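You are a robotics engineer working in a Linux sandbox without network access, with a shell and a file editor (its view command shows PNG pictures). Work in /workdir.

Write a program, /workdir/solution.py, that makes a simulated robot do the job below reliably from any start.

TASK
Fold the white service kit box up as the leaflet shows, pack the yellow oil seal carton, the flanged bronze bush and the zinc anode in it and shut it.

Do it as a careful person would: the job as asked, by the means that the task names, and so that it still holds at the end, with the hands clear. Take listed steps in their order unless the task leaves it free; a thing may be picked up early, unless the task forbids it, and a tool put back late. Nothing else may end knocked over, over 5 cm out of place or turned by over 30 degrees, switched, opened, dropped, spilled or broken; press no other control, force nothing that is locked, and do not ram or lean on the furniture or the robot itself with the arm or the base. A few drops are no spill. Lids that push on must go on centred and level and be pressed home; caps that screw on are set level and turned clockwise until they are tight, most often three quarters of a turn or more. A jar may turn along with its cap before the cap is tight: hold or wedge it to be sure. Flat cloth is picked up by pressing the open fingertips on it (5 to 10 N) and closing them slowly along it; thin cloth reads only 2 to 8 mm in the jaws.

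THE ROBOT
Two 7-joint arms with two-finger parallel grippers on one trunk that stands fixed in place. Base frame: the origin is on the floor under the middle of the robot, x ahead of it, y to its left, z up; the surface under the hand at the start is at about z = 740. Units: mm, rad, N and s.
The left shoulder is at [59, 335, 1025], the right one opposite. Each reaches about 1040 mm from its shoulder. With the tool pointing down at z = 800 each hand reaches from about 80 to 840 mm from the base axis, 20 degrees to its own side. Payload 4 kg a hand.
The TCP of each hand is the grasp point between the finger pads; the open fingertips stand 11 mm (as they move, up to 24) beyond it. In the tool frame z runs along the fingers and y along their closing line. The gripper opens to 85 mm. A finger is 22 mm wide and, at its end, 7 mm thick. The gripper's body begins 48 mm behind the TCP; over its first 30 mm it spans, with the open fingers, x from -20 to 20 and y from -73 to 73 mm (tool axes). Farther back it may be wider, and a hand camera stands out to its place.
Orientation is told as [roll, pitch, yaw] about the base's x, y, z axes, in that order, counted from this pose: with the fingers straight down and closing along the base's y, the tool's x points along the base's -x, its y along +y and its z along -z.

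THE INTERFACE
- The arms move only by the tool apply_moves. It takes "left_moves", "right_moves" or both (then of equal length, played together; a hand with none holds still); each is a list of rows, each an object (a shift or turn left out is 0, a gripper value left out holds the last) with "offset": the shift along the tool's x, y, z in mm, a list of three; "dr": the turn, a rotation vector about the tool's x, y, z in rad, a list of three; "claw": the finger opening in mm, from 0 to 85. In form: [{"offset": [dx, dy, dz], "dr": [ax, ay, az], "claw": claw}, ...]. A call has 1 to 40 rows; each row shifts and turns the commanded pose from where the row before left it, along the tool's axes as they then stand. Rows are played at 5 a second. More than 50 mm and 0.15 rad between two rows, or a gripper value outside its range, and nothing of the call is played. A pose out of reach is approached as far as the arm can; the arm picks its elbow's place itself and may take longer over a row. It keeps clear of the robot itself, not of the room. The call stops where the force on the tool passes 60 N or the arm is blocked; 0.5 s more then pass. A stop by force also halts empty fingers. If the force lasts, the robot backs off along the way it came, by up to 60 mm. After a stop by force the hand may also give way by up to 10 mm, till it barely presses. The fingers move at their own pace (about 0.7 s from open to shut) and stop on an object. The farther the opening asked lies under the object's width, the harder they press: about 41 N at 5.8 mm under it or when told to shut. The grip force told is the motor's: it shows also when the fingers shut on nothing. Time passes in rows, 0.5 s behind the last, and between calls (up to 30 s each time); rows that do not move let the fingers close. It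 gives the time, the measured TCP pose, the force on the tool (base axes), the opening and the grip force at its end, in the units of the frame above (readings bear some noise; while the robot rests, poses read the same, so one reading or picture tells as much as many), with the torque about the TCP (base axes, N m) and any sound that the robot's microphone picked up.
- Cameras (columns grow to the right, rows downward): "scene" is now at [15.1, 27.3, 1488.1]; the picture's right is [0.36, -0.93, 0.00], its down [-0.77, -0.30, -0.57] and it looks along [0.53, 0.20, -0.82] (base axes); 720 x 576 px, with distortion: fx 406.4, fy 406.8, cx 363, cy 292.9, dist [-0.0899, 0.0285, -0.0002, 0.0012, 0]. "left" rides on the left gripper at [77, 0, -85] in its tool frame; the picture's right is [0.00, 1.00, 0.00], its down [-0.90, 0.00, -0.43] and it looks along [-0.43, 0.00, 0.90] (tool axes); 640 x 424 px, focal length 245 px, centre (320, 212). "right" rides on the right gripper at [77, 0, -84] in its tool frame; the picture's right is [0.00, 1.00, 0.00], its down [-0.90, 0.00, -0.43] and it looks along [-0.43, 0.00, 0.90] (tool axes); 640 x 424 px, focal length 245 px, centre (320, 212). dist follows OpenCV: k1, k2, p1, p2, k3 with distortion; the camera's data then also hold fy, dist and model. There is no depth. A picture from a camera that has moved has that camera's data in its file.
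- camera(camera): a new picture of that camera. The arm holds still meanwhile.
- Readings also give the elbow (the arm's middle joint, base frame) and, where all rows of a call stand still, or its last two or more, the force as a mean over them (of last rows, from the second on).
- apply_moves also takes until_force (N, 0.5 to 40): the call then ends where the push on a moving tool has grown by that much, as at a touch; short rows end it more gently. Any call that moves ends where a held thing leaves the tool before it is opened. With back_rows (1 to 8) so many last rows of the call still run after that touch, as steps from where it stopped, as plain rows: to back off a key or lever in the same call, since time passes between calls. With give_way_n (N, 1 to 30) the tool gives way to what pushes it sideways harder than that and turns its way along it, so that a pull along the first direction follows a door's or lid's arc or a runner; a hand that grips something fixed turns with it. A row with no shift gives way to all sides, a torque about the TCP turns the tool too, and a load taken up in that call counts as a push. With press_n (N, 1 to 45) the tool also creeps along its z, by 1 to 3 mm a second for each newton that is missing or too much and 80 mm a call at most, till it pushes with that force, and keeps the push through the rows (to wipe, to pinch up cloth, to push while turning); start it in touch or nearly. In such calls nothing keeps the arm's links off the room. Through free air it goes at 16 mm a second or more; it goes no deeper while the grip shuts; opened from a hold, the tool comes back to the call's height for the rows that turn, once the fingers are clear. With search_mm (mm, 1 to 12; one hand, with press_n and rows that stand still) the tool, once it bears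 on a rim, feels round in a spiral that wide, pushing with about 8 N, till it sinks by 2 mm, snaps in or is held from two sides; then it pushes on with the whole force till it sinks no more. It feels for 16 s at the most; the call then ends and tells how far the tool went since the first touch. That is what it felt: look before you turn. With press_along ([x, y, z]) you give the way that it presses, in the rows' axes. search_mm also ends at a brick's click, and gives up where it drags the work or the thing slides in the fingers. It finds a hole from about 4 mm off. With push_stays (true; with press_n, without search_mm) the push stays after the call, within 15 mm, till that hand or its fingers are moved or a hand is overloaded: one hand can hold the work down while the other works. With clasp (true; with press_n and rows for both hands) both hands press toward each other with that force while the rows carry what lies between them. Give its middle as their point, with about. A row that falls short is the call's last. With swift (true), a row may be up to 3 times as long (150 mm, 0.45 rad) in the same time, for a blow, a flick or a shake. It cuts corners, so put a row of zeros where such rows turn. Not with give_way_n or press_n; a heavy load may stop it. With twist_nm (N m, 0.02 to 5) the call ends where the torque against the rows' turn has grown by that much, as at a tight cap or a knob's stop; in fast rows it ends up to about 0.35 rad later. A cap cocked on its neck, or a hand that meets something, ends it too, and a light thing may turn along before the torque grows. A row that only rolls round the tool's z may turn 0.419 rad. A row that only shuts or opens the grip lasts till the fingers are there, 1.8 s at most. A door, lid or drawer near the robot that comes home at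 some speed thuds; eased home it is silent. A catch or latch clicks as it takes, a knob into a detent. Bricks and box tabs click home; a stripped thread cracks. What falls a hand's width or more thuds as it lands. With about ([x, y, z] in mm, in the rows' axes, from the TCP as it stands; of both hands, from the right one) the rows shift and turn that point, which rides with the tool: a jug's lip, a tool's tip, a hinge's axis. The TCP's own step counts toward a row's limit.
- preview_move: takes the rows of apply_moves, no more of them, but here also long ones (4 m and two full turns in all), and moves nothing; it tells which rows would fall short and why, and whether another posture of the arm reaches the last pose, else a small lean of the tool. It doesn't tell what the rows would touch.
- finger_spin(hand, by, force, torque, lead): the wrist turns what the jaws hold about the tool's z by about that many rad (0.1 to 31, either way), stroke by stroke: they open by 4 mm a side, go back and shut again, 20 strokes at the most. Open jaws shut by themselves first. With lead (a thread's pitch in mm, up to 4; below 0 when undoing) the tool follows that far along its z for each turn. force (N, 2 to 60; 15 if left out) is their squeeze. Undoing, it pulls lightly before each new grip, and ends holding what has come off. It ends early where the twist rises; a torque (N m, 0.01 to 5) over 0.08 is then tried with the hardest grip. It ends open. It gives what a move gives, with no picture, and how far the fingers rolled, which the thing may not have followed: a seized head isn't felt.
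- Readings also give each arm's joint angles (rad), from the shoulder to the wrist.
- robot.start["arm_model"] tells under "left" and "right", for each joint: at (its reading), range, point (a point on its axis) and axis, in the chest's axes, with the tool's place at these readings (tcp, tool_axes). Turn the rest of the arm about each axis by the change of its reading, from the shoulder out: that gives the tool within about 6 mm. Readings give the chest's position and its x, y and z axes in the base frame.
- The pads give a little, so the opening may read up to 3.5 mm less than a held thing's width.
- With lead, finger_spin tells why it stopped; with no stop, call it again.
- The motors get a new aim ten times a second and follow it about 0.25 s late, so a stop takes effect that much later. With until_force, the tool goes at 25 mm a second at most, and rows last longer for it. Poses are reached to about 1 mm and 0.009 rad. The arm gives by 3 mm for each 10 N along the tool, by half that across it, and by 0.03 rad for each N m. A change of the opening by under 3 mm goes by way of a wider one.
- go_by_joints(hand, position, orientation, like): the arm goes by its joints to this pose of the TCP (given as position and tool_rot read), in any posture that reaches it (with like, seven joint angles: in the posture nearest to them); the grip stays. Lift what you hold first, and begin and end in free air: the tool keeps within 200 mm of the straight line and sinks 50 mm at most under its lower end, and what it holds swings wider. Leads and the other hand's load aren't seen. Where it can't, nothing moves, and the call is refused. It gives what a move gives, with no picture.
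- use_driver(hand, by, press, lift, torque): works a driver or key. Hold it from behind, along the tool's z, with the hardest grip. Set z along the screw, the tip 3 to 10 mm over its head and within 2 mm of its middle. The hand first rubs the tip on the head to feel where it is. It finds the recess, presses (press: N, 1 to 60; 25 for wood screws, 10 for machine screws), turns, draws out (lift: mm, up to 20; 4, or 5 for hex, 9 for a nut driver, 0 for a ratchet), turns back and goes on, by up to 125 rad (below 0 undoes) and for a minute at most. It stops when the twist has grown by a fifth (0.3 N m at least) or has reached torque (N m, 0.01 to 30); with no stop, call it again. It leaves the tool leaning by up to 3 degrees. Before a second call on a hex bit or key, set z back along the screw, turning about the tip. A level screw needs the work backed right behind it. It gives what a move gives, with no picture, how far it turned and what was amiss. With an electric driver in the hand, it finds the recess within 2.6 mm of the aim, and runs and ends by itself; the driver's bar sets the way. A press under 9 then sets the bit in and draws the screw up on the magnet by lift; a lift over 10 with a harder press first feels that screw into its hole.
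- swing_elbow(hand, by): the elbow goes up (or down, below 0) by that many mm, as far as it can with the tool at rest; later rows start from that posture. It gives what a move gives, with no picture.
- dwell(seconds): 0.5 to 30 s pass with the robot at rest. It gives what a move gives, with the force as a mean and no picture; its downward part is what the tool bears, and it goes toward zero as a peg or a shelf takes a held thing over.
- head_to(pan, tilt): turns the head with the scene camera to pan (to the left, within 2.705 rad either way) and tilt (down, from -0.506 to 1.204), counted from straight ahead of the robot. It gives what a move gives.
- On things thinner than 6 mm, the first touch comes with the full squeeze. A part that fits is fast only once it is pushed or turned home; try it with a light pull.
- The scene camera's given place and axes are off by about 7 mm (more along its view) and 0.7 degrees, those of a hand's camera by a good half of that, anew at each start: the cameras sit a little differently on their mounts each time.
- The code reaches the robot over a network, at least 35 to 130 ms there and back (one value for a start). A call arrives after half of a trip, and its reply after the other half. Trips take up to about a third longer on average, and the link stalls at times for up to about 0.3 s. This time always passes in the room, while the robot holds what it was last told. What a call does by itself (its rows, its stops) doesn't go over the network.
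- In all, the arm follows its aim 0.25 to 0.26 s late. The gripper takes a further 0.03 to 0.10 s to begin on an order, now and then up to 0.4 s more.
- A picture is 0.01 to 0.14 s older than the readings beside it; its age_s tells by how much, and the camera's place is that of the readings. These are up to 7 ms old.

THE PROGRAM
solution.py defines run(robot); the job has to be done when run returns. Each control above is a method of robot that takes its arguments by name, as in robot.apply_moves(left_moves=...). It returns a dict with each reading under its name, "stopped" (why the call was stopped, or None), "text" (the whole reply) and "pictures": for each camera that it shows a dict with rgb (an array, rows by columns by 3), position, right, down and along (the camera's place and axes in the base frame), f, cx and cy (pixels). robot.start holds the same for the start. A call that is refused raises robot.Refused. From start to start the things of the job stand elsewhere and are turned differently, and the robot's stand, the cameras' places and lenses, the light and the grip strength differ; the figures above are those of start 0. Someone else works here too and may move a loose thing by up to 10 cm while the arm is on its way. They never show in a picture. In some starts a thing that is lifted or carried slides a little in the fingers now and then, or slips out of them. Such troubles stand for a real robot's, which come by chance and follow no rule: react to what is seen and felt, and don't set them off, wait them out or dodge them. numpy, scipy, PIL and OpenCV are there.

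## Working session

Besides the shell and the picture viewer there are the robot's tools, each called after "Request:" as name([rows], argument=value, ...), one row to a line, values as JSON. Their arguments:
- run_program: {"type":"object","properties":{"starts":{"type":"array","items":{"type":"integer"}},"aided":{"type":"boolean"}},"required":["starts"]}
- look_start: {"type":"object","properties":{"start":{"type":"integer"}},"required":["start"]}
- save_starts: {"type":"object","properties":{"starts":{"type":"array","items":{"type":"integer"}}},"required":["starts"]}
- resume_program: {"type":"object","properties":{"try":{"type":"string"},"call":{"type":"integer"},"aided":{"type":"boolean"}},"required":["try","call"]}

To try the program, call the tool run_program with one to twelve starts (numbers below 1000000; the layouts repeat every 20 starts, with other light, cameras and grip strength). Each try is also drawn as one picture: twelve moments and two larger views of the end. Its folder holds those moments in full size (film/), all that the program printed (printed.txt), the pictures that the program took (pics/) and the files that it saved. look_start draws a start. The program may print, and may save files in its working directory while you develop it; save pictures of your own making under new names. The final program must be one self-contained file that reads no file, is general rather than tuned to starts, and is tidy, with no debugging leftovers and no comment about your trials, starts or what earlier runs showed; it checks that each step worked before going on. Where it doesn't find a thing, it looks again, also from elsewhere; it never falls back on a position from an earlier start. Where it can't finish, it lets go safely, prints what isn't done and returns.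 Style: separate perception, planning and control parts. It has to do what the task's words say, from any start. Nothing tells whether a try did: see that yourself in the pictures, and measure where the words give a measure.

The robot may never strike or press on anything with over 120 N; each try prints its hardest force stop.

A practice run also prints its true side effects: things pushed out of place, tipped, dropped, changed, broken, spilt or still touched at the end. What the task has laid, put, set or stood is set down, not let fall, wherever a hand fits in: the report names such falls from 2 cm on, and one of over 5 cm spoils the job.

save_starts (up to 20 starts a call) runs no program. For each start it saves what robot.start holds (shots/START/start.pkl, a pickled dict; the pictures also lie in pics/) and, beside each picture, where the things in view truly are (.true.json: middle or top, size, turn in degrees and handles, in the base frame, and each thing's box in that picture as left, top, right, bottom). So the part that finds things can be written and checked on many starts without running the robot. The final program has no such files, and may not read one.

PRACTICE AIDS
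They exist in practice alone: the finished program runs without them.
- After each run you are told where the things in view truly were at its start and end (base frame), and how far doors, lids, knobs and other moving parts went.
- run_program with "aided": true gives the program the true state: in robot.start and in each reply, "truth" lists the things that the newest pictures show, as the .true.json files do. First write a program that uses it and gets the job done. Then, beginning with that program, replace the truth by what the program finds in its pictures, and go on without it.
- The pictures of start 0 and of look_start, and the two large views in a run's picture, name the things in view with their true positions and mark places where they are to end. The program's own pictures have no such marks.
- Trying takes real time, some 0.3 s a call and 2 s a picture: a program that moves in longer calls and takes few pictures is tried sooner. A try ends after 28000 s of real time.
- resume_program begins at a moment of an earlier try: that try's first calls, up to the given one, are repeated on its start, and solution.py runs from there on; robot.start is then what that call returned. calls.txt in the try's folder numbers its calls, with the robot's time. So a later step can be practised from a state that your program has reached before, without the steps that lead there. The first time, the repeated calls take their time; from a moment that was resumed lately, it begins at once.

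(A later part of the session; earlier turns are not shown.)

```bash
cd /workdir; cat src/d_control.py; cat dev/hook.py; cat dev/sum.sh dev/tr.sh
```

```text
# ======================================================================================
# Control
# ======================================================================================

DOWN = np.diag([-1.0, 1.0, -1.0])
ROW_TURN = 0.14
ROWS_PER_CALL = 40
JOINT_GIVE = 1e-6 * np.diag([0.96, 1.16, 1.06, 0.79, 0.21, 1.56, 0.0])
TOOL_GIVE = np.diag([0.18, 0.18, 0.28])
MOST_GIVE = 34.0


def finger_reach(opening):
    """How far the fingertips stand beyond the TCP."""
    return np.sqrt(57.5 ** 2 - (37 - (85.4 - np.clip(opening, 0, 85)) / 2) ** 2) - 33


def lean_and_spin(hand, rotation):
    """Splits a tool's rotation into a lean and a spin that lies within the wrist's range."""
    up = -rotation[:, 2]
    lean = np.cross(Z, up) / np.sinc(np.arccos(np.clip(up[2], -1, 1)) / np.pi) * 180 / np.pi
    level = turn(lean).T @ rotation @ DOWN
    middle = 135 * SIDE[hand]
    return np.append(lean[:2], middle + wrapped(np.degrees(np.arctan2(level[1, 0], level[0, 0])) - middle))


def rotation_between(first, second):
    return Rotation.from_matrix(first.T @ second).as_rotvec()


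class Arms:
    """Plays poses as rows, keeps track of what each hand is told and makes up for the arms' give."""

    def __init__(self, robot):
        self.robot, self.reading, self.place = robot, robot.start, BASE
        self.aim = {hand: self.measured(hand) for hand in HANDS}
        self.claw = {hand: min(85.0, self.opening(hand)) for hand in HANDS}
        self.clicks = 0

    def measured(self, hand):
        rotation = Rotation.from_euler("xyz", self.reading[f"{hand}_tool_rot"]).as_matrix() @ DOWN
        return np.array(self.reading[f"{hand}_position"], float), rotation

    def opening(self, hand):
        return float(self.reading[f"{hand}_gripper_width"])

    def push(self, hand):
        """The force that the hand exerts, in the box's frame."""
        return -np.array(self.reading[f"{hand}_force"], float) @ self.place.axes

    def pose(self, hand):
        position, rotation = self.measured(hand)
        tip = self.place.local(position + rotation[:, 2] * finger_reach(self.opening(hand)))
        return Pose(tip, self.place.axes.T @ rotation @ DOWN, self.opening(hand), NO_PUSH, self.claw[hand])

    def give(self, hand):
        """The arm's compliance at the TCP in base axes, in mm per N."""
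        model = self.robot.start["arm_model"][hand]
        rotation, shift, joints = np.eye(3), np.zeros(3), []
        for point, axis, at, angle in zip(model["point"], model["axis"], model["at"], self.reading[f"{hand}_joint angles"]):
            point, axis = rotation @ point + shift, rotation @ axis
            joints.append((point, axis))
            own = turn(np.degrees(angle - at) * axis)
            rotation, shift = own @ rotation, own @ (shift - point) + point
        tcp, tool = rotation @ model["tcp"] + shift, self.measured(hand)[1]
        levers = np.array([np.cross(axis, tcp - point) for point, axis in joints])
        return levers.T @ JOINT_GIVE @ levers + tool @ TOOL_GIVE @ tool.T

    def stiffness(self, hand, direction):
        """In N per mm, along a direction in the box's frame."""
        direction = self.place.axes @ direction
        return 1 / (direction @ self.give(hand) @ direction)

    def _target(self, hand, pose):
        rotation = self.place.axes @ pose.axes @ DOWN
        position = self.place.world(pose.tip) - rotation[:, 2] * finger_reach(pose.opening)
        give = self.give(hand) @ self.place.axes @ pose.push
        return position + give / max(1.0, np.linalg.norm(give) / MOST_GIVE), rotation, float(pose.claw)

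    def _subdivided(self, targets, step):
        """Equally long lists of targets, no two of them more than a row apart."""
        ways = {hand: [] for hand in targets}
        last = {hand: self.aim[hand] for hand in targets}
        for index in range(max(map(len, targets.values()))):
            legs = {}
            for hand, way in targets.items():
                position, rotation, claw = way[min(index, len(way) - 1)]
                legs[hand] = (last[hand][0], position, lean_and_spin(hand, last[hand][1]), lean_and_spin(hand, rotation), claw)
                last[hand] = position, rotation
            count = max(max(np.linalg.norm(b - a) / step, np.radians(np.linalg.norm(d - c)) / ROW_TURN)
                        for a, b, c, d, _ in legs.values())
            count = max(1, int(np.ceil(count - 0.02)))
            for share in np.arange(1, count + 1) / count:
                for hand, (a, b, c, d, claw) in legs.items():
                    x, y, spin = c + share * (d - c)
                    ways[hand].append((a + share * (b - a), turn((x, y, 0)) @ turn(spin * Z) @ DOWN, claw))
        return ways

    def _rows(self, hand, way):
        rows = []
        for position, rotation, claw in way:
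            last_position, last_rotation = self.aim[hand]
            rows.append({"offset": ((position - last_position) @ last_rotation).tolist(),
                         "dr": rotation_between(last_rotation, rotation).tolist(), "claw": claw})
            self.aim[hand], self.claw[hand] = (position, rotation), claw
        return rows

    def _settle(self, hand, lost):
        """Corrects the tracked aim by the reading: fully after a stop, gently in free air."""
        position, rotation = self.measured(hand)
        push = self.place.axes @ self.push(hand)
        aim, aim_rotation = self.aim[hand]
        loaded = np.linalg.norm(push) > 2.5
        if lost or (not loaded and np.linalg.norm(position - aim) > 4):
            self.aim[hand] = position + loaded * self.give(hand) @ push, rotation
        elif not loaded:
            halfway = Rotation.from_rotvec(rotation_between(aim_rotation, rotation) / 2).as_matrix()
            self.aim[hand] = (aim + position) / 2, aim_rotation @ halfway

    def move(self, step=40.0, until_force=None, **paths):
        """Takes each named hand through its poses; returns whether a touch ended the move."""
        targets = {hand: [self._target(hand, pose) for pose in (path if isinstance(path, list) else [path])]
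                   for hand, path in paths.items()}
        options = {} if until_force is None else {"until_force": until_force}
        interruptions = 0
        while any(targets.values()):
            kept = {hand: [(*self.aim[hand], self.claw[hand])] for hand in HANDS}
            ways = self._subdivided(targets, step)
            rows = {f"{hand}_moves": self._rows(hand, way[:ROWS_PER_CALL]) for hand, way in ways.items()}
            self.reading = self.robot.apply_moves(**rows, **options)
            text, stopped = self.reading["text"], self.reading["stopped"]
            self.clicks += text.count("click")
            short = re.search(r"\(row (\d+):.*short by ([\d.]+) mm", text)
            for hand in HANDS:
                if stopped or hand in ways:
                    self._settle(hand, lost=bool(stopped or short))
            if short:
                interruptions += 1
                if float(short[2]) > 8 or interruptions > 4:
                    raise Setback("a pose is out of reach")
                targets = {hand: way[int(short[1]):] for hand, way in ways.items()}
            elif not stopped:
                targets = {hand: way[ROWS_PER_CALL:] for hand, way in ways.items()}
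            elif "left the tool" in text and interruptions < 4:
                interruptions += 1
                row = re.search(r"stopped in row (\d+)", text)
                targets = {**kept, **{hand: way[int(row[1]) - 1 if row else 0:] for hand, way in ways.items()}}
            elif until_force is not None:
                return True
            else:
                raise Setback(f"an arm was stopped: {stopped}")
        return False

    def swing(self, hand, pose, joints):
        """Goes to a pose through free air, in the posture nearest to these joint angles."""
        position, rotation, _ = self._target(hand, pose)
        orientation = Rotation.from_matrix(rotation @ DOWN).as_euler("xyz")
        self.reading = self.robot.go_by_joints(hand=hand, position=position.tolist(), orientation=orientation.tolist(), like=joints)
        self._settle(hand, lost=True)

    def press(self, hand, pose, push):
        """Bears on something at `pose`, straight down at first, until the hand exerts `push`."""
        asked = 0.9 * push[2] * Z
        self.move(8, **{hand: [pose, pose.pushing(asked)]})
        for _ in range(3):
            missing = push - self.push(hand)
            if np.linalg.norm(missing) < 3.5:
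                break
            asked = asked + missing
            self.move(8, **{hand: pose.pushing(asked)})

    def ease_off(self, hand, z):
        """Takes the load off a hand and lifts it straight up to `z`."""
        pose = self.pose(hand)
        self.move(15, **{hand: [pose, pose.shifted(15 * Z)]})
        return pose.raised_to(z)

    def wait(self, seconds):
        self.reading = self.robot.dwell(seconds=seconds)

    def turn_head(self, pan, tilt):
        self.reading = self.robot.head_to(pan=pan, tilt=tilt)

    def picture(self, camera):
        return self.robot.camera(camera=camera)["pictures"][camera]

    def limbs(self, but=None):
        """Spheres that cover the arms."""
        spheres = []
        for hand in HANDS:
            if hand != but:
                position, rotation = self.measured(hand)
                for x, z, radius in ((0, -50, 55), (0, -95, 58), (72, -105, 50), (30, -125, 50)):
                    spheres.append([*(position + rotation @ (x, 0, z)), radius])
                joints = [position - 140 * rotation[:, 2], position - 309 * rotation[:, 2],
                          np.array(self.reading[f"{hand}_elbow"], float), SHOULDER[hand]]
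                for a, b, radius in zip(joints, joints[1:], (50, 65, 72)):
                    spheres += [[*centre, radius] for centre in np.linspace(a, b, 10)]
        return np.array(spheres)



# ---------------- development hook ----------------
import builtins, pickle, sys, time, traceback
np.set_printoptions(precision=1, suppress=True, linewidth=220)
PFX = 'white service kit box'
NAMES = {'lid flap': 'flap', 'left lid wing': 'left wing', 'right lid wing': 'right wing', 'front wall top': 'wall top', 'inner front wall': 'inner wall'}
SHORT = lambda k: ''.join(w[0] for w in k.split()).upper() if ' ' in k else k


class Spy:
    def __init__(s, robot):
        s.r, s.start, s.Refused = robot, robot.start, robot.Refused
        s.T, s.log, s.n, s.job, s.seen, s.now = {}, [], 0, None, {}, {}
        s.f = open('trace.txt', 'w'); s.take(robot.start)

    def take(s, r):
        t = r.get('truth') or []
        if isinstance(t, dict): t = t.get('things', [])
        for x in t:
            s.T[x['name']] = x
            if 'now' in x and x['name'].startswith(PFX):
                k = x['name'].replace(PFX, '').strip(); s.now[NAMES.get(k, k)] = x['now']

    def place(s):
        b = s.T[PFX]; return Place(b['centre'][0], b['centre'][1], wrapped(b['yaw'] + 90))

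    def say(s, *a):
        print(*a, file=s.f); s.f.flush()

    def __getattr__(s, name):
        def call(**kw):
            r = getattr(s.r, name)(**kw); s.n += 1; s.take(r); a = s.job.arms
            where = [f.name + ':' + str(f.lineno) for f in traceback.extract_stack()[:-1] if hasattr(Job, f.name) and f.name not in ('run', 'view', 'look', 'find', 'attempt')][-2:]
            e = {k: v for k, v in r.items() if k not in ('pictures', 'truth')}
            e.update(n=s.n, call=name, where=where, aim=dict(a.aim), T=dict(s.T), now=dict(s.now), box=s.job.box and (vars(s.job.box.place), s.job.box.shape),
                     hands=[h for h in HANDS if h + '_moves' in kw], mounts={k: v.copy() for k, v in s.job.mounts.items()})
            if name == 'camera':
                p = dict(r['pictures'][kw['camera']]); p['rgb'] = cv2.imencode('.png', np.ascontiguousarray(p['rgb']))[1]
                e.update(camera=kw['camera'], picture=p, limbs=a.limbs(but=kw['camera']))
            s.log.append(e)
            o = f"{s.n} {r.get('t', 0):.0f}s {where[-1] if where else ''} {kw.get('camera', '')}"
            if name != 'camera':
                old, a.reading = a.reading, r
                for h in (e['hands'] or HANDS):
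                    d = (a.measured(h)[0] - a.aim[h][0]) @ a.place.axes
                    o += f" |{h[0]} {a.pose(h).tip.round().astype(int)} e{d.round().astype(int)} P{a.push(h).round().astype(int)} w{a.opening(h):.0f}"
                a.reading = old
                ex = [l[:110] for l in r['text'].split('\n') if not l.startswith(('left_', 'right_', 't:', 'chest', 'head', 'stops so far')) and 'joints allow' not in l]
                o += ' ' + ' '.join(ex)
            ch = {k: v for k, v in s.now.items() if abs(v - s.seen.get(k, 0)) >= 2}; s.seen.update(ch)
            o += ' ' + ' '.join(f'{SHORT(k)}={v:.0f}' for k, v in ch.items())
            if PFX in s.T:
                p = s.place(); q = s.seen.get('place')
                if q is None or p.distance(q) > 1.5 or abs(p.yaw - q.yaw) > 1: o += f' box({p.x:.0f},{p.y:.0f},{p.yaw:.0f})'; s.seen['place'] = p
                if s.T[PFX].get('tilt'): o += f" tilt{s.T[PFX]['tilt']}"
            for k, x in s.T.items():
                if not k.startswith(PFX) and 'centre' in x:
                    c = vec(*x['centre'])
                    if k in s.seen and np.linalg.norm(c - s.seen[k]) > 4: o += f" {k.split()[-1]}@{c.round().astype(int)}"; s.seen[k] = c
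                    s.seen.setdefault(k, c)
            if name == 'camera' and o.split()[-1] == kw['camera']: return r
            s.say(re.sub(r'\[ +', '[', re.sub(' +', ' ', o)))
            return r
        return call


def run(robot):
    spy = Spy(robot); job = Job(spy); spy.job = job
    real_locate, real_search = locate, search_part

    def watched_locate(views, box, creases):
        found, n = real_locate(views, box, creases)
        if PFX not in spy.T:
            spy.say('   seen', n, vec(found.place.x, found.place.y, found.place.yaw), ' '.join(f'{SHORT(k)}={found.shape[k]:.0f}' for k in creases))
            return found, n
        true = Box(spy.place(), {**box.shape, **{k: v for k, v in spy.now.items() if k in creases}})
        p = found.place; d = vec(p.x - true.place.x, p.y - true.place.y, wrapped(p.yaw - true.place.yaw))
        bad = np.abs(d).max() > 3.5; wrong = [k for k in creases if abs(found.shape[k] - true.shape[k]) > 8]
        spy.say('   st', n, d, 'BADPLACE' if bad else '', ' '.join(f'{SHORT(k)}={found.shape[k]:.0f}/{true.shape[k]:.0f}' for k in creases), 'BADANGLE' if wrong else '')
        if AID and bad: found = replace(found, place=true.place)
        if AID and wrong: found = replace(found, shape=true.shape)
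        return found, n

    def watched_search(view, part, *a, **k):
        score, p = real_search(view, part, *a, **k)
        t = next((x for n, x in spy.T.items() if n.endswith(part.name)), None)
        spy.say('   part', part.name, view.camera, k, f'{score:.2f}', vec(p.x - t['centre'][0], p.y - t['centre'][1], wrapped(p.yaw - t['yaw'], part.symmetry)) if t else vec(p.x, p.y, p.yaw))
        return score, p

    def loud(*a):
        spy.say('!!', *a); builtins.print(*a)

    globals().update(locate=watched_locate, search_part=watched_search, print=lambda *a, **k: builtins.print(*a, **k) if k else loud(*a))
    steps = job.steps()
    if RESUME:
        RESUME(job, spy)
    job.steps = lambda: [replace(s, action=lambda s=s: (spy.say('==', s.name), s.action())) for s in steps[FIRST:LAST]]
    try:
        job.run()
    except Exception:
        spy.say(traceback.format_exc()); builtins.print(traceback.format_exc()[-600:])
    finally:
        pickle.dump(spy.log, open('log.pkl', 'wb'))
        builtins.print(spy.n, 'calls', ' '.join(f'{SHORT(k)}={v:.0f}' for k, v in spy.now.items() if k in TOP))
#!/bin/bash
# sum.sh RUNPREFIX : setbacks, misreadings, touches
for r in /workdir/runs/$1*; do echo "# $(basename $r)"; grep -h "^!!\|BADPLACE\|BADANGLE\|leant\|blocked\|passed its limit\|thud\|Error\|left the tool" $r/trace.txt | grep -v "IW=[0-9]*/\(8[0-9]\|9[0-9]\|10[0-9]\) " | sed 's/; the commanded pose is now the measured one//' | cut -c1-190; done
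#!/bin/bash
# tr.sh RUN from to  : trace between two step names (regex)
awk -v a="$2" -v b="$3" '/^==/{if(on&&$0~b)exit; if($0~a)on=1} on' /workdir/runs/$1*/trace.txt | sed 's/seen-true/st/' | cut -c1-230
```

```bash
cd /workdir; sed -n 1,290p src/e_job.py
```

```text
# ======================================================================================
# The job
# ======================================================================================

TRIES = 4
HEAD_POSES = ((0.2, 1.0), (0.45, 0.95), (-0.1, 0.95))
CREASE_SECONDS = 6.0
EMPTY_GRIP = 8.0
FRONT = ("front wall", "wall top", "inner wall")
TOP = ("back wall", "lid", "flap")


@dataclass(frozen=True)
class Step:
    """A piece of the job, the place that it needs and the creases to measure before another try."""
    name: str
    stage: Stage
    creases: tuple
    action: Callable


class Job:
    def __init__(self, robot):
        self.arms = Arms(robot)
        self.mounts = {camera: np.zeros(6) for camera in MOUNT_DOUBT}
        self.box = Box(BENCH_MIDDLE, FLAT)
        self.bench = self.holding = None
        self.carrying = False
        self.best_places, self.parts = {}, {}

    # ---- Looking ----

    def view(self, camera):
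        return View(camera, self.arms.picture(camera), self.mounts[camera], self.arms.limbs(but=camera))

    def adopt(self, box):
        self.box, self.arms.place = box, box.place

    def angle(self, crease):
        return self.box.shape[crease]

    def in_box_frame(self, pose):
        return pose.moved(BASE, self.arms.place)

    def overview(self, head_pose):
        self.step_aside()
        self.arms.turn_head(*head_pose)
        return self.view("scene")

    def search_bench(self):
        """Looks for the box all over the bench, with the head turned another way if it has to."""
        for head_pose in HEAD_POSES:
            view = self.overview(head_pose)
            score, place = search_box(view, replace(self.box, place=BENCH_MIDDLE), 350, np.arange(-180, 180, 4))
            if score > 0.15:
                self.adopt(fit_box([view], replace(self.box, place=place), {})[0])
                return view
        raise Setback("the box is not to be seen")

    def find(self, *creases):
        """Finds the box again and measures these creases; returns whether it is seen well."""
        box, agreeing = locate([self.view(camera) for camera in self.mounts], self.box, creases)
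        if agreeing > 40:
            self.adopt(box)
        return agreeing > 40

    def look(self, expected=None):
        """Makes sure that the box is still in its place, and measures the creases that are `expected`."""
        place = self.box.place
        self.box = self.box.folded(expected or {})
        if not self.find(*(expected or ())) or not self.box.place.near(place, 20, 10):
            raise Setback("the box is no longer where it was")

    def require(self, crease, least):
        if self.angle(crease) < least:
            raise Setback(f"the {crease} stands at only {self.angle(crease):.0f} degrees")

    def find_part(self, part):
        """Looks for a part on the bench, the tray and the box: with the head, then with the hand."""
        def seen_in(view, least, around, reach):
            score, place = max(search_part(view, part, around, reach), search_part(view, part, self.box.place, 100, on_card=True),
                               key=lambda found: found[0])
            if score > least:
                self.parts[part.name] = place
            return score > least

        if seen_in(self.overview(HEAD_POSES[0]), 0.15, BENCH_MIDDLE, 450):
            return
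        for x, y in ((350, -250), (600, -250), (600, 0), (350, 0), (350, 250), (520, 250)):
            self.arms.move(right=self.in_box_frame(PACKER.at((x, y, 220), 85)))
            if seen_in(self.view("right"), 0.35, Place(x, y + 60), 200):
                return
        raise Setback(f"the {part.name} is not to be seen")

    # ---- Moving about and holding the box ----

    def lift_hands(self, z=CLEAR_Z):
        self.let_go()
        poses = {hand: self.arms.pose(hand) for hand in HANDS}
        low = {hand: pose.raised_to(z) for hand, pose in poses.items() if pose.tip[2] < z - 5}
        if low:
            self.arms.move(**low)

    def step_aside(self):
        """Takes both arms out of the scene camera's view, into a posture that leaves the wrists room to turn."""
        self.lift_hands(220)
        for hand in HANDS:
            self.arms.swing(hand, self.in_box_frame(aside(hand)), ASIDE_JOINTS[hand])

    def travel(self, **poses):
        """Over the box's walls to these poses; a hand that has far to spin does so beside the box."""
        self.lift_hands()
        spins = {hand: lean_and_spin(hand, pose.axes @ DOWN)[2] for hand, pose in poses.items()}
        now = {hand: lean_and_spin(hand, self.arms.pose(hand).axes @ DOWN)[2] for hand in poses}
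        if any(abs(spins[hand] - now[hand]) > 110 for hand in poses):
            self.arms.move(**{hand: [parked(hand, now[hand]), parked(hand, spins[hand])] for hand in poses})
        self.arms.move(**poses)

    def pin(self, hold, worker):
        """Pins the box with one hand and brings the other above its work."""
        if self.holding and (self.holding.hand, self.holding.spot) == (hold.hand, hold.spot):
            self.arms.move(**{OTHER[hold.hand]: worker})
            return
        self.travel(**{hold.hand: hold.pose.raised_to(CLEAR_Z), OTHER[hold.hand]: worker})
        self.look()
        self.bear_down(hold)

    def bear_down(self, hold):
        self.arms.move(**{hold.hand: hold.pose.shifted(8 * Z)})
        self.holding = hold
        self.arms.press(hold.hand, hold.pose, hold.push)
        if self.arms.pose(hold.hand).tip[2] > hold.pose.tip[2] + 8:
            raise Setback("something is under the hand that holds the box")
        self.look()

    def let_go(self, z=CLEAR_Z):
        if self.holding:
            hand, self.holding = self.holding.hand, None
            self.arms.move(**{hand: self.arms.ease_off(hand, z)})

    def set_down(self):
        """Lowers what the right hand carries until it touches, and opens the fingers."""
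        arms = self.arms
        pose = arms.pose("right")
        arms.move(4, until_force=4, right=pose.shifted((3 - pose.tip[2]) * Z))
        pose = arms.pose("right")
        pose = pose.opened(pose.opening + 10)
        self.carrying = False
        arms.move(right=[pose] * 3 + [pose.raised_to(HOVER_Z)])

    def withdraw(self):
        """Lets go of everything and takes both hands up and away from the box."""
        arms = self.arms
        if self.carrying and arms.opening("right") > EMPTY_GRIP:
            self.set_down()
        poses = {hand: arms.pose(hand) for hand in HANDS}
        poses = {hand: pose.opened(pose.opening + 16) if pose.opening > 1.5 else pose for hand, pose in poses.items()}
        self.holding, self.carrying = None, False
        with suppress(Setback):
            arms.move(20, **{hand: [pose] * 3 + [pose.raised_to(220)] for hand, pose in poses.items()})
        for hand in HANDS:
            arms.swing(hand, self.in_box_frame(aside(hand)), ASIDE_JOINTS[hand])
        arms.move(**{hand: self.in_box_frame(overlooking(hand)) for hand in HANDS})

    # ---- Getting the box to a good place ----

    def survey(self):
        """Measures the blank's place, how each camera sits on its mount, the room and the parts."""
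        views = [self.search_bench()]
        for poses, hands in zip(survey_poses(self.box.place), (HANDS, ["left"], ["right"])):
            self.arms.move(**{hand: self.in_box_frame(pose) for hand, pose in poses.items()})
            views += [self.view(hand) for hand in hands]
        box, agreeing = fit_box(views, self.box, {}, tuple(self.mounts), (20, 12, 6, 4, 3, 3))
        if agreeing < 450:
            for mount in self.mounts.values():
                mount[:] = 0
            raise Setback("the pictures of the blank do not agree")
        self.adopt(box)
        self.bench = Bench(views[0], box.place)
        self.parts = {part.name: search_part(views[0], part, BENCH_MIDDLE, 450)[1] for part in PARTS}

    def slide(self, clasp, places):
        """Clasps the box between both closed hands and takes it through these places."""
        def move(step, *stages):
            arms.move(step, **{hand: [clasp.pose(hand, *grip).moved(place, arms.place) for place, *grip in stages] for hand in HANDS})

        arms, clear = self.arms, 200 if self.angle("back wall") > 10 else CLEAR_Z
        self.lift_hands(clear)
        move(40, (places[0], 7, 0, clear))
        self.look()
        here = self.box.place
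        move(40, (here, 7, 0, clasp.middle[2] + 16))
        move(5, (here, 7), (here, 7))
        for hand in HANDS:
            if (tip := arms.pose(hand).tip)[2] > clasp.middle[2] + 2.2:
                self.bench.mark(here.world(tip))
                raise Setback("a hand has come down on something beside the box")
        move(4, (here, -2), (here, 0, 7), (here, 0, 7))
        move(20, *((place, 0, 7) for place in places[1:]))
        move(8, (places[-1], 4))
        move(40, (places[-1], 4, 0, clear))
        self.adopt(replace(self.box, place=places[-1]))
        self.look()

    def seat(self, stage):
        """Slides the box to where there is room for the next steps and both arms reach it."""
        if stage not in self.best_places:
            self.best_places[stage] = stage.best_place(self.bench)
        best = self.best_places[stage]
        for stroke in range(TRIES):
            if stage.loss(self.bench, self.box.place, best) < 18 or self.box.place.near(best, 5, 2):
                return
            self.slide(*next_stroke(self.bench, self.box, best))
        raise Setback("the box does not come to a place with room")

    # ---- Folding ----

    def wedge(self, hand, pose, direction):
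        """Slides the fingertips along the bench up to an edge of the card, and then presses on it."""
        beside, touching = (pose.shifted(gap * direction).pushing(-BENCH_PUSH * Z) for gap in (-7, 2))
        self.arms.move(5, **{hand: [beside, beside, touching, touching, pose]})

    def lift_edge(self, fold):
        """Wedges the fingertips against the flat panel's edge and carries it up by friction."""
        arms, hand = self.arms, fold.hand
        arms.move(**{hand: [fold.outside(10, CLEAR_Z), fold.outside(9, 12)]})
        self.wedge(hand, fold.on_edge(0), -fold.out)
        missing = fold.edge_push + arms.push(hand) @ fold.out
        path, away = fold.lift(np.clip(missing / arms.stiffness(hand, fold.out), -3, 4))
        arms.move(6, **{hand: path})
        arms.move(20, **{hand: away})
        self.look({fold.panel: 38})

    def fold(self, fold):
        arms, hand = self.arms, fold.hand
        if self.angle(fold.panel) >= fold.rest[0]:
            return
        self.pin(fold.hold, fold.outside(10, CLEAR_Z))
        for _ in range(TRIES):
            if self.angle(fold.panel) < 24:
                self.lift_edge(fold)
        self.require(fold.panel, 24)
        top = fold.overbend + (3 if self.angle(fold.panel) > 0.85 * fold.rest[1] else 0)
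        bend = fold.bend(self.angle(fold.panel), top)
        arms.move(25, **{hand: [bend[0].raised_to(CLEAR_Z), bend[0]]})
        arms.move(10, **{hand: bend})
        arms.wait(CREASE_SECONDS)
        arms.move(20, **{hand: fold.let_go(top)})
        self.look({**dict.fromkeys(carried_by(fold.panel), -16), fold.panel: fold.rest[1]})
        self.require(fold.panel, fold.rest[0])

    def fold_ears(self, hand):
        arms, side = self.arms, f"{hand} side"
        ears = {end: f"{hand} {end} ear" for end in ("back", "front")}
        for end, ear in ears.items():
            if self.angle(ear) < 78:
                down, bend, back = ear_paths(hand, end, min(0, self.angle(ear)))
                self.pin(side_fold(hand).hold, down[0])
                arms.move(30, **{hand: down})
                arms.move(12, **{hand: bend})
                self.box = self.box.folded({ear: 89})
                arms.move(30, **{hand: back})
        down, nudge, back = side_nudge(hand)
        self.pin(side_fold(hand).hold, down[0])
        arms.move(**{hand: down})
        arms.move(8, **{hand: nudge})
        arms.move(**{hand: back})
        self.look({side: 88, **dict.fromkeys(ears.values(), 89)})
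        for crease in (side, *ears.values()):
            self.require(crease, 74 if crease == side else 78)

    def lift_front(self):
        """Lifts the front's strip by its edge, so that it rests high enough to get under its end."""
        arms = self.arms
        beside = front_edge(0).shifted(-8 * V)
        self.pin(FRONT_LIFT_HOLD, beside.raised_to(CLEAR_Z))
        arms.move(right=beside.raised_to(10))
        self.wedge("right", front_edge(0), V)
        missing = 13 - arms.push("right") @ V
        extra = np.clip(missing / arms.stiffness("right", V), -3, 4)
        arms.move(7, right=[front_edge(angle, extra) for angle in np.arange(0, 46, 5)])
        clear = front_edge(45).shifted(-14 * V)
        arms.move(25, right=[clear, clear.raised_to(CLEAR_Z)])
        self.let_go(25)
        arms.move(left=FRONT_ROLL_HOLD.pose.raised_to(25))
        self.look({"front wall": 15})
        self.require("front wall", 9)
        self.bear_down(FRONT_ROLL_HOLD)

    def curl_front(self):
```

```bash
cd /workdir; sed -n 290,540p src/e_job.py
```

```text
    def curl_front(self):
        """Stands the strip up between the fingers and creases the top of the front wall with them."""
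        arms = self.arms
        entry, scoop = front_scoop(*map(self.angle, FRONT))
        bend, release = front_curl()
        self.pin(FRONT_ROLL_HOLD, entry.raised_to(100))
        arms.move(20, right=entry)
        arms.move(9, right=scoop + bend)
        arms.wait(4)
        arms.move(15, right=release)
        self.box = self.box.folded({"inner wall": 4})
        self.look({"front wall": 32, "wall top": 44})
        self.require("wall top", 52 - self.angle("front wall"))

    def roll_front(self):
        """Rolls the strip over the ears and down into the box."""
        arms = self.arms
        rise, swing = front_roll_in()
        arms.move(right=[rise[0].raised_to(100), rise[0]])
        arms.move(7, right=rise)
        if arms.push("right")[2] < -20:
            raise Setback("the inner wall sticks on the ears")
        arms.move(7, right=swing)

    def squeeze_front(self):
        """Works the inner wall's tabs across the floor to their slots."""
        arms = self.arms
        for _ in range(TRIES):
            arms.move(7, right=front_squeeze())
            if arms.opening("right") < 12.5:
                break
        else:
            raise Setback("the inner wall does not swing home")
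        arms.move(4, right=[FRONT_PINCH.pushing(-25 * Z)] * 3)
        opened = ROLLER.at(FRONT_PINCH.tip, 30)
        arms.move(8, right=[FRONT_PINCH] + [opened] * 4)
        arms.move(right=[opened.raised_to(CLEAR_Z), FRONT_LOOKOUT])
        self.box = self.box.folded({name: 89 for name in FLAT if "side" in name or "ear" in name})
        self.look(dict.fromkeys(FRONT, 90))
        if not is_rolled(self.box):
            raise Setback("the inner wall has sprung out again")

    def press_tabs_home(self):
        """Presses on the wall's top until both tabs have clicked or it has sunk to the rim."""
        arms = self.arms
        for v in (-20, -55, 15):
            ridge = on_ridge(ROLLER, v)
            self.pin(FRONT_ROLL_HOLD, ridge.raised_to(CLEAR_Z))
            arms.press("right", ridge, -32 * Z)
            sunk = arms.pose("right").tip[2] < RIM_Z
            arms.move(right=arms.ease_off("right", CLEAR_Z))
            if arms.clicks >= 2 or sunk:
                return
        raise Setback("the tabs do not go into their slots")

    def lock_front(self):
        arms = self.arms
        if is_rolled(self.box):
            self.pin(FRONT_ROLL_HOLD, front_squeeze()[0].raised_to(CLEAR_Z))
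        else:
            arms.clicks = 0
            if sum(map(self.angle, FRONT)) < 9:
                self.lift_front()
            self.curl_front()
            self.roll_front()
        self.squeeze_front()
        self.press_tabs_home()
        arms.move(right=FRONT_LOOKOUT)
        self.look(dict.fromkeys(FRONT, 90))
        if not is_rolled(self.box):
            raise Setback("the front wall is not locked")
        self.box = self.box.folded(dict.fromkeys(FRONT, 90))

    def raise_lid(self):
        """Takes the standing flap between the fingers and creases the back wall with it."""
        arms, start = self.arms, self.angle("back wall")
        if start + self.angle("lid") > 28:
            return
        self.pin(LID_RAISE_HOLD, flap_grip(start, 45, 7, 60))
        arms.move(25, left=[flap_grip(start, 45, 7), flap_grip(start, 30, 3), flap_grip(start, 15)] + [flap_grip(start)] * 4)
        arms.move(18, left=[flap_grip(wall, pull=2) for wall in np.linspace(start, 80, 13)[1:]])
        arms.wait(4)
        arms.move(18, left=[flap_grip(wall) for wall in np.linspace(80, 45, 5)[1:]])
        arms.move(25, left=[flap_grip(45, 45)] * 4 + [flap_grip(45, 45, back_off=50)])
        self.let_go()
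        arms.move(**LID_LOOKOUTS)
        self.look({"back wall": 36, "lid": 2, "flap": self.angle("flap")})
        self.require("back wall", 25)

    # ---- Packing ----

    def hover_over(self, part):
        """Brings the open right hand over a part until the part is seen to lie under it."""
        others = [self.parts[other.name].world(solid) for other in PARTS if other is not part for solid in other.solids]
        obstacles = np.vstack([Rim.placed(self.box, RIM.points, RIM.owners), *others])

        def grasp():
            return self.in_box_frame(grasp_pose(part, self.parts[part.name], obstacles))

        for _ in range(TRIES):
            known = self.parts[part.name]
            hover = grasp().opened(part.grip + 20).raised_to(HOVER_Z)
            self.arms.move(right=[hover.raised_to(self.arms.pose("right").tip[2]), hover])
            score, place = search_part(self.view("right"), part, known, 130, on_card=lies_inside(known, self.box))
            if score < 0.3:
                self.find_part(part)
                continue
            self.parts[part.name] = place
            if place.distance(known) < 15:
                return grasp()
        raise Setback(f"the {part.name} does not stay in one place")

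    def check_grip(self, part):
        if not EMPTY_GRIP < self.arms.opening("right") < part.grip + 12:
            raise Setback(f"the {part.name} is not between the fingers")

    def pack(self, part):
        arms = self.arms
        if is_stowed(part, self.parts[part.name], self.box):
            return
        grasp = self.hover_over(part)
        arms.move(right=[grasp.opened(part.grip + 20).raised_to(z) for z in (HOVER_Z, 34)])
        if arms.move(5, until_force=5, right=grasp.opened(part.grip + 20)) and arms.pose("right").tip[2] > GRASP_Z + 9:
            raise Setback(f"a finger met something beside the {part.name}")
        arms.move(right=grasp)
        self.check_grip(part)
        self.carrying = True
        arms.move(right=carry_path(part, grasp))
        self.find()
        self.check_grip(part)
        arms.move(right=[PACKER.at((*part.spot, z), part.grip, claw=0) for z in (CLEAR_Z, 34)])
        self.check_grip(part)
        self.set_down()
        self.look_inside(part)
        if not is_stowed(part, self.parts[part.name], self.box):
            raise Setback(f"the {part.name} is not in its place in the box")

    def look_inside(self, *parts):
        """Looks for these parts in the box, and elsewhere for those that are not there."""
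        self.arms.move(right=OVER_THE_BOX)
        view = self.view("right")
        for part in parts:
            score, self.parts[part.name] = search_part(view, part, self.box.place, 100, on_card=True)
            if score < 0.25:
                self.find_part(part)

    def check_contents(self):
        self.look_inside(*PARTS)
        for part in PARTS:
            self.pack(part)

    # ---- Shutting ----

    def bring_lid_over(self):
        """The left hand swings the lid over the box; the right one holds the box until the lid has passed upright."""
        arms, angles = self.arms, (self.angle("back wall"), self.angle("lid"))
        first = lid_swing(angles, angles)[0]
        behind = first.shifted(-18 * on_lid(*angles, 0)[1])
        arms.move(left=behind.raised_to(215))
        if sum(angles) < 115:
            ridge = on_ridge(RIDGE_STANCE, -70)
            arms.move(right=ridge.raised_to(CLEAR_Z))
            arms.move(left=behind, right=ridge.shifted(8 * Z))
            arms.press("right", ridge, -18 * Z)
            arms.move(15, left=lid_swing(angles, (90, angles[1])) + lid_swing((90, angles[1]), (90, 35)))
            arms.move(right=[arms.ease_off("right", CLEAR_Z)] + ROUND_THE_BOX)
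            angles = (90, 35)
        else:
            arms.move(left=behind, right=ROUND_THE_BOX[-1])
        arms.move(15, left=lid_swing(angles, (90, 65)))
        self.box = self.box.folded({"back wall": 90, "lid": 65})
        self.look()

    def tuck_flap(self):
        """The right hand backs the box while the left one draws the flap in and lowers the lid."""
        arms, block = self.arms, back_block()
        arms.move(right=[block.shifted(22 * U).raised_to(CLEAR_Z), block.shifted(17 * U)])
        arms.move(8, right=block)
        arms.move(left=[lid_push(90, 65, 15, 46)] * 3)
        left, right = lid_tuck()
        arms.move(8, left=left, right=right)
        arms.move(2.5, until_force=10, left=lid_home())
        if arms.pose("left").tip[2] > RIM_Z + 3:
            raise Setback("the lid does not go down")
        arms.wait(CREASE_SECONDS)
        arms.move(15, left=arms.pose("left").opened(46).raised_to(85), right=block.shifted(25 * U))
        arms.move(right=block.shifted(30 * U).raised_to(100))

    def shut(self):
        arms = self.arms
        arms.move(**LID_LOOKOUTS)
        self.look({name: self.angle(name) for name in TOP})
        self.bring_lid_over()
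        self.tuck_flap()
        arms.move(**LID_LOOKOUTS)
        arms.wait(5)
        self.box = self.box.folded({"flap": 88})
        self.look({"back wall": 88, "lid": 92})
        self.require("lid", 174 - self.angle("back wall"))

    # ---- The whole ----

    def steps(self):
        def folding(name, stage, fold):
            return Step(name, stage, (fold.panel,), partial(self.fold, fold))

        return [Step("find the blank", None, (), self.survey),
                *(folding(f"fold up the {hand} side", WALL_STAGE, side_fold(hand)) for hand in ("right", "left")),
                *(Step(f"fold in the {hand} ears", WALL_STAGE, (f"{hand} side", f"{hand} back ear", f"{hand} front ear"),
                       partial(self.fold_ears, hand)) for hand in HANDS),
                Step("roll the front wall over and lock it", WALL_STAGE, FRONT, self.lock_front),
                *(folding(f"fold in the {hand} wing", LID_STAGE, wing_fold(hand)) for hand in ("right", "left")),
                folding("fold in the flap", LID_STAGE, FLAP_FOLD),
                Step("raise the lid", LID_STAGE, TOP, self.raise_lid),
                *(Step(f"pack the {part.name}", PACK_STAGE, (), partial(self.pack, part)) for part in PARTS),
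                Step("check the contents", PACK_STAGE, (), self.check_contents),
                Step("shut the box", PACK_STAGE, TOP, self.shut)]

    def attempt(self, step):
        """Does a step; after a setback it lets go, takes a fresh look and goes on from what it sees."""
        for attempt in range(1, TRIES + 1):
            try:
                if attempt > 1:
                    self.withdraw()
                    if step.stage and not self.find(*step.creases):
                        self.search_bench()
                        self.find(*step.creases)
                if step.stage:
                    self.seat(step.stage)
                step.action()
                return True
            except (Setback, self.arms.robot.Refused) as trouble:
                print(f"Try {attempt} to {step.name}: {trouble}.")
        return False

    def run(self):
        steps = self.steps()
        while steps and self.attempt(steps[0]):
            steps.pop(0)
        if steps:
            with suppress(Setback, self.arms.robot.Refused):
                self.withdraw()
            print("Not done: " + "; ".join(step.name for step in steps) + ".")
        else:
            print("The box is folded, packed and shut.")


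def run(robot):
    Job(robot).run()
```

```bash
cd /workdir; dev/tr.sh 052_start10 "raise the lid" "bush"
```

```text
== raise the lid
267 498s let_go:1459 |r [166 -20 22] e[0 0 0] P[0 0 -1] w0 
268 499s let_go:1459 |r [166 -20 72] e[0 0 0] P[0 1 0] w0 
269 508s travel:1436 |l [40 214 129] e[0 -1 -1] P[1 0 0] w0 |r [40 -214 130] e[0 0 0] P[0 0 0] w0 
270 511s travel:1437 |l [231 24 75] e[-1 4 1] P[0 1 -1] w45 |r [-21 -26 72] e[-1 -1 0] P[0 1 0] w0 
   st 339 [ 0.7  1.4 -0.1]   
274 514s bear_down:1449 |r [-18 -25 14] e[2 0 -1] P[0 1 0] w0 
275 515s bear_down:1451 |r [-19 -25 5] e[3 4 14] P[1 1 -20] w0 
276 516s bear_down:1451 |r [-20 -25 5] e[3 6 17] P[0 1 -24] w0 
   st 362 [ 0.7  1.5 -0.1]   
280 521s raise_lid:1689 |l [225 17 13] e[0 -3 -1] P[3 0 -1] w3 flap=89
281 527s raise_lid:1690 |l [87 16 170] e[2 -4 -3] P[0 -3 5] w3 BW=73 lid=8 flap=43
282 532s raise_lid:1691 |l [86 16 170] e[1 -4 -2] P[-1 -2 5] w3 |r [-19 -25 5] e[4 6 17] P[0 1 -25] w0 
283 534s raise_lid:1692 |l [175 15 126] e[1 -5 -1] P[-1 1 -1] w3 BW=43 lid=3 flap=61
284 536s raise_lid:1693 |l [159 20 173] e[-1 0 -2] P[0 1 1] w45 BW=36 lid=1
285 537s let_go:1459 |r [-19 -25 20] e[0 1 1] P[-1 0 -1] w0 
286 538s let_go:1459 |r [-18 -25 72] e[1 0 0] P[0 1 0] w0 
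287 543s raise_lid:1695 |l [80 201 190] e[0 1 0] P[0 0 0] w85 |r [48 -204 139] e[-2 1 -1] P[-1 0 0] w85 
   st 467 [-1.1  1.1 -0.7]  BW=37/36 lid=-0/1 flap=61/61 
291 555s lift_hands:1422 |l [79 202 201] e[0 1 1] P[0 1 0] w85 |r [52 -204 203] e[1 -1 3] P[1 0 0] w85 
292 558s slide:1509 |l [-20 121 200] e[0 0 0] P[0 0 0] w0 |r [-19 -122 201] e[1 -1 1] P[0 0 0] w0 
   st 577 [-1.   0.5 -0.6]   
296 561s slide:1512 |l [-21 122 43] e[-1 0 -1] P[1 -1 1] w0 |r [-19 -120 42] e[1 1 -2] P[1 0 0] w0 
297 563s slide:1513 |l [-20 121 27] e[0 0 -1] P[-1 0 0] w0 |r [-20 -122 27] e[0 -1 -1] P[0 -1 -1] w0 
298 564s slide:1518 |l [-19 114 28] e[1 3 0] P[0 -6 0] w0 |r [-20 -114 29] e[0 -5 -1] P[1 8 -1] w0 
299 566s slide:1519 |l [5 105 28] e[2 3 0] P[-1 -6 0] w0 |r [-14 -123 29] e[0 -4 -1] P[1 7 -1] w0 box(406,210,0)
300 567s slide:1520 |l [5 108 28] e[1 -1 0] P[0 0 -1] w0 |r [-15 -127 29] e[-1 0 1] P[0 0 0] w0 
301 569s slide:1521 |l [4 110 202] e[0 1 2] P[0 -1 0] w0 |r [-13 -128 200] e[1 -1 0] P[0 0 1] w0 
   st 549 [-0.3 -0.2 -0.1]   
== pack the oil seal carton
305 576s hover_over:1712 |r [293 -232 90] e[-1 1 -1] P[1 0 2] w74 
   part oil seal carton right {'on_card': np.False_} 0.70 [0.5 1.  0. ]
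307 578s pack:1731 |r [294 -231 39] e[0 0 0] P[0 -1 0] w74 
308 580s pack:1732 |r [294 -231 16] e[0 0 1] P[-1 0 -1] w74 
309 581s pack:1734 |r [294 -231 11] e[-1 1 1] P[0 -1 -2] w54 
310 586s pack:1737 |r [2 19 71] e[0 -35 -1] P[0 4 2] w54 right hand out of reach, approached as far as the arm can: row 20 (row 20: the arm would meet the other arm; s carton@[407 229 814]
!! Try 1 to pack the oil seal carton: a pose is out of reach.
311 590s set_down:1465 |r [2 17 12] e[-1 -2 9] P[1 0 0] w53 stopped in row 17 (right hand): the force on the tool changed by as much as was asked; the commanded pose now carton@[406 227 755]
312 592s set_down:1469 |r [2 14 80] e[0 -3 -7] P[1 3 6] w63 
313 595s withdraw:1480 |l [-15 124 226] e[4 6 6] P[-1 0 1] w0 |r [-8 -3 125] e[-9 -16 -100] P[1 0 3] w79 stopped in row 10 (right hand): the arm was blocked (hand on the other arm); the commanded pose is now the mea 
314 597s withdraw:1482 |l [-25 269 286] e[-9 144 60] P[-1 0 -1] w0 |r [-8 -4 123] e[-1 -1 -5] P[0 0 0] w79 
315 601s withdraw:1482 |l [-24 269 287] e[0 0 0] P[0 0 0] w0 |r [-24 -521 298] e[-18 -519 170] P[0 0 1] w79 
316 605s withdraw:1483 |l [164 160 201] e[-1 0 1] P[0 0 0] w85 |r [-34 -300 199] e[0 1 -1] P[1 1 0] w85 
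   st 546 [-0.4  1.  -0.3]   
== pack the oil seal carton
320 614s hover_over:1712 |r [293 -232 89] e[-1 0 -2] P[0 -1 1] w75 
   part oil seal carton right {'on_card': np.False_} 0.01 [ 219.  -245.5    1. ]
322 616s lift_hands:1422 |l [164 159 219] e[0 0 -1] P[1 0 1] w85 |r [294 -229 221] e[1 3 1] P[0 1 0] w75 
323 622s step_aside:1428 |l [-26 268 300] e[-191 109 80] P[0 1 -1] w85 |r [293 -229 220] e[0 1 -1] P[0 -1 0] w75 
324 631s step_aside:1428 |l [-26 268 300] e[0 0 0] P[0 0 -1] w85 |r [-22 -522 296] e[-315 -291 76] P[0 -1 0] w75 
325 632s overview:1367 |l [-26 268 300] e[0 0 0] P[0 0 0] w85 |r [-22 -522 296] e[0 0 0] P[-1 0 -1] w75 
   part oil seal carton scene {} 0.04 [-108.   244.5    0. ]
   part oil seal carton scene {'on_card': True} 0.78 [0.6 1.  0. ]
327 637s hover_over:1712 |r [3 7 304] e[0 -9 213] P[0 0 0] w75 right hand out of reach, approached as far as the arm can: row 14 (row 14: joint 4, 6 at its end (1 is at the 
!! Try 2 to pack the oil seal carton: a pose is out of reach.
328 638s withdraw:1480 |l [-26 268 300] e[0 0 0] P[0 0 1] w85 |r [3 8 308] e[0 0 0] P[0 0 -2] w85 
329 639s withdraw:1482 |l [-26 268 300] e[0 0 0] P[0 0 0] w85 |r [3 8 308] e[0 0 0] P[1 1 1] w85 
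330 644s withdraw:1482 |l [-26 268 300] e[0 0 0] P[0 0 0] w85 |r [-22 -522 300] e[-26 -529 -7] P[0 -1 0] w85 
331 648s withdraw:1483 |l [165 158 199] e[0 -1 -1] P[0 -1 0] w85 |r [-32 -302 200] e[1 0 0] P[1 0 0] w85 
   st 573 [-0.2  1.2 -0.3]   
== pack the oil seal carton
335 653s hover_over:1712 |r [6 15 89] e[3 -1 -2] P[0 0 0] w74 
   part oil seal carton right {'on_card': np.True_} 0.59 [-0.4 -1.   0. ]
337 655s pack:1731 |r [1 14 41] e[0 0 1] P[0 0 -1] w74 
338 656s pack:1732 |r [1 15 15] e[-1 1 0] P[0 1 1] w74 
339 658s pack:1734 |r [1 14 9] e[0 0 -1] P[0 1 0] w53 
340 661s pack:1737 |r [2 54 72] e[0 0 0] P[-1 0 0] w53 carton@[407 267 815]
   st 395 [-1.4  0.2 -0.3]   
344 664s pack:1740 |r [2 56 37] e[0 2 3] P[0 -1 -3] w53 carton@[407 268 779]
345 666s set_down:1465 |r [2 56 9] e[-1 0 6] P[0 0 0] w53 stopped in row 8 (right hand): the force on the tool changed by as much as was asked; the commanded pose now l carton@[406 268 752]
346 668s set_down:1469 |r [0 54 86] e[-2 -1 -1] P[0 1 1] w63 
347 669s look_inside:1749 |r [1 -18 130] e[1 2 0] P[0 -1 -2] w85 
   part oil seal carton right {'on_card': True} 0.60 [ 0.6 -0.8  1. ]
```

```bash
cd /workdir; ls dev pics start0/pics | head -120
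```

```text
dev:
base0.py
base1.py
build.sh
e16.py
e17.py
e18.py
e19.py
e20.py
e21.py
e22.py
e23.py
e24.py
e25.py
e26.py
e27.py
e28.py
e29.py
fitc.py
geo.py
hook.py
lg.py
mkres.py
p.sh
res.py
steps1.py
steps2.py
steps3.py
steps4.py
steps5.py
steps6.py
sum.sh
t1.py
t2.py
t3.py
t4.py
t5.py
t6.py
t7.py
tr.sh
v.py
x1.py
x2.py
x3.py
x4.py

pics:
leaf.png
leaf2.png
m0.png
m12.png
m18.png
m6.png
o.png

start0/pics:
000_left.json
000_left.png
000_right.json
000_right.png
000_scene.json
000_scene.png
```

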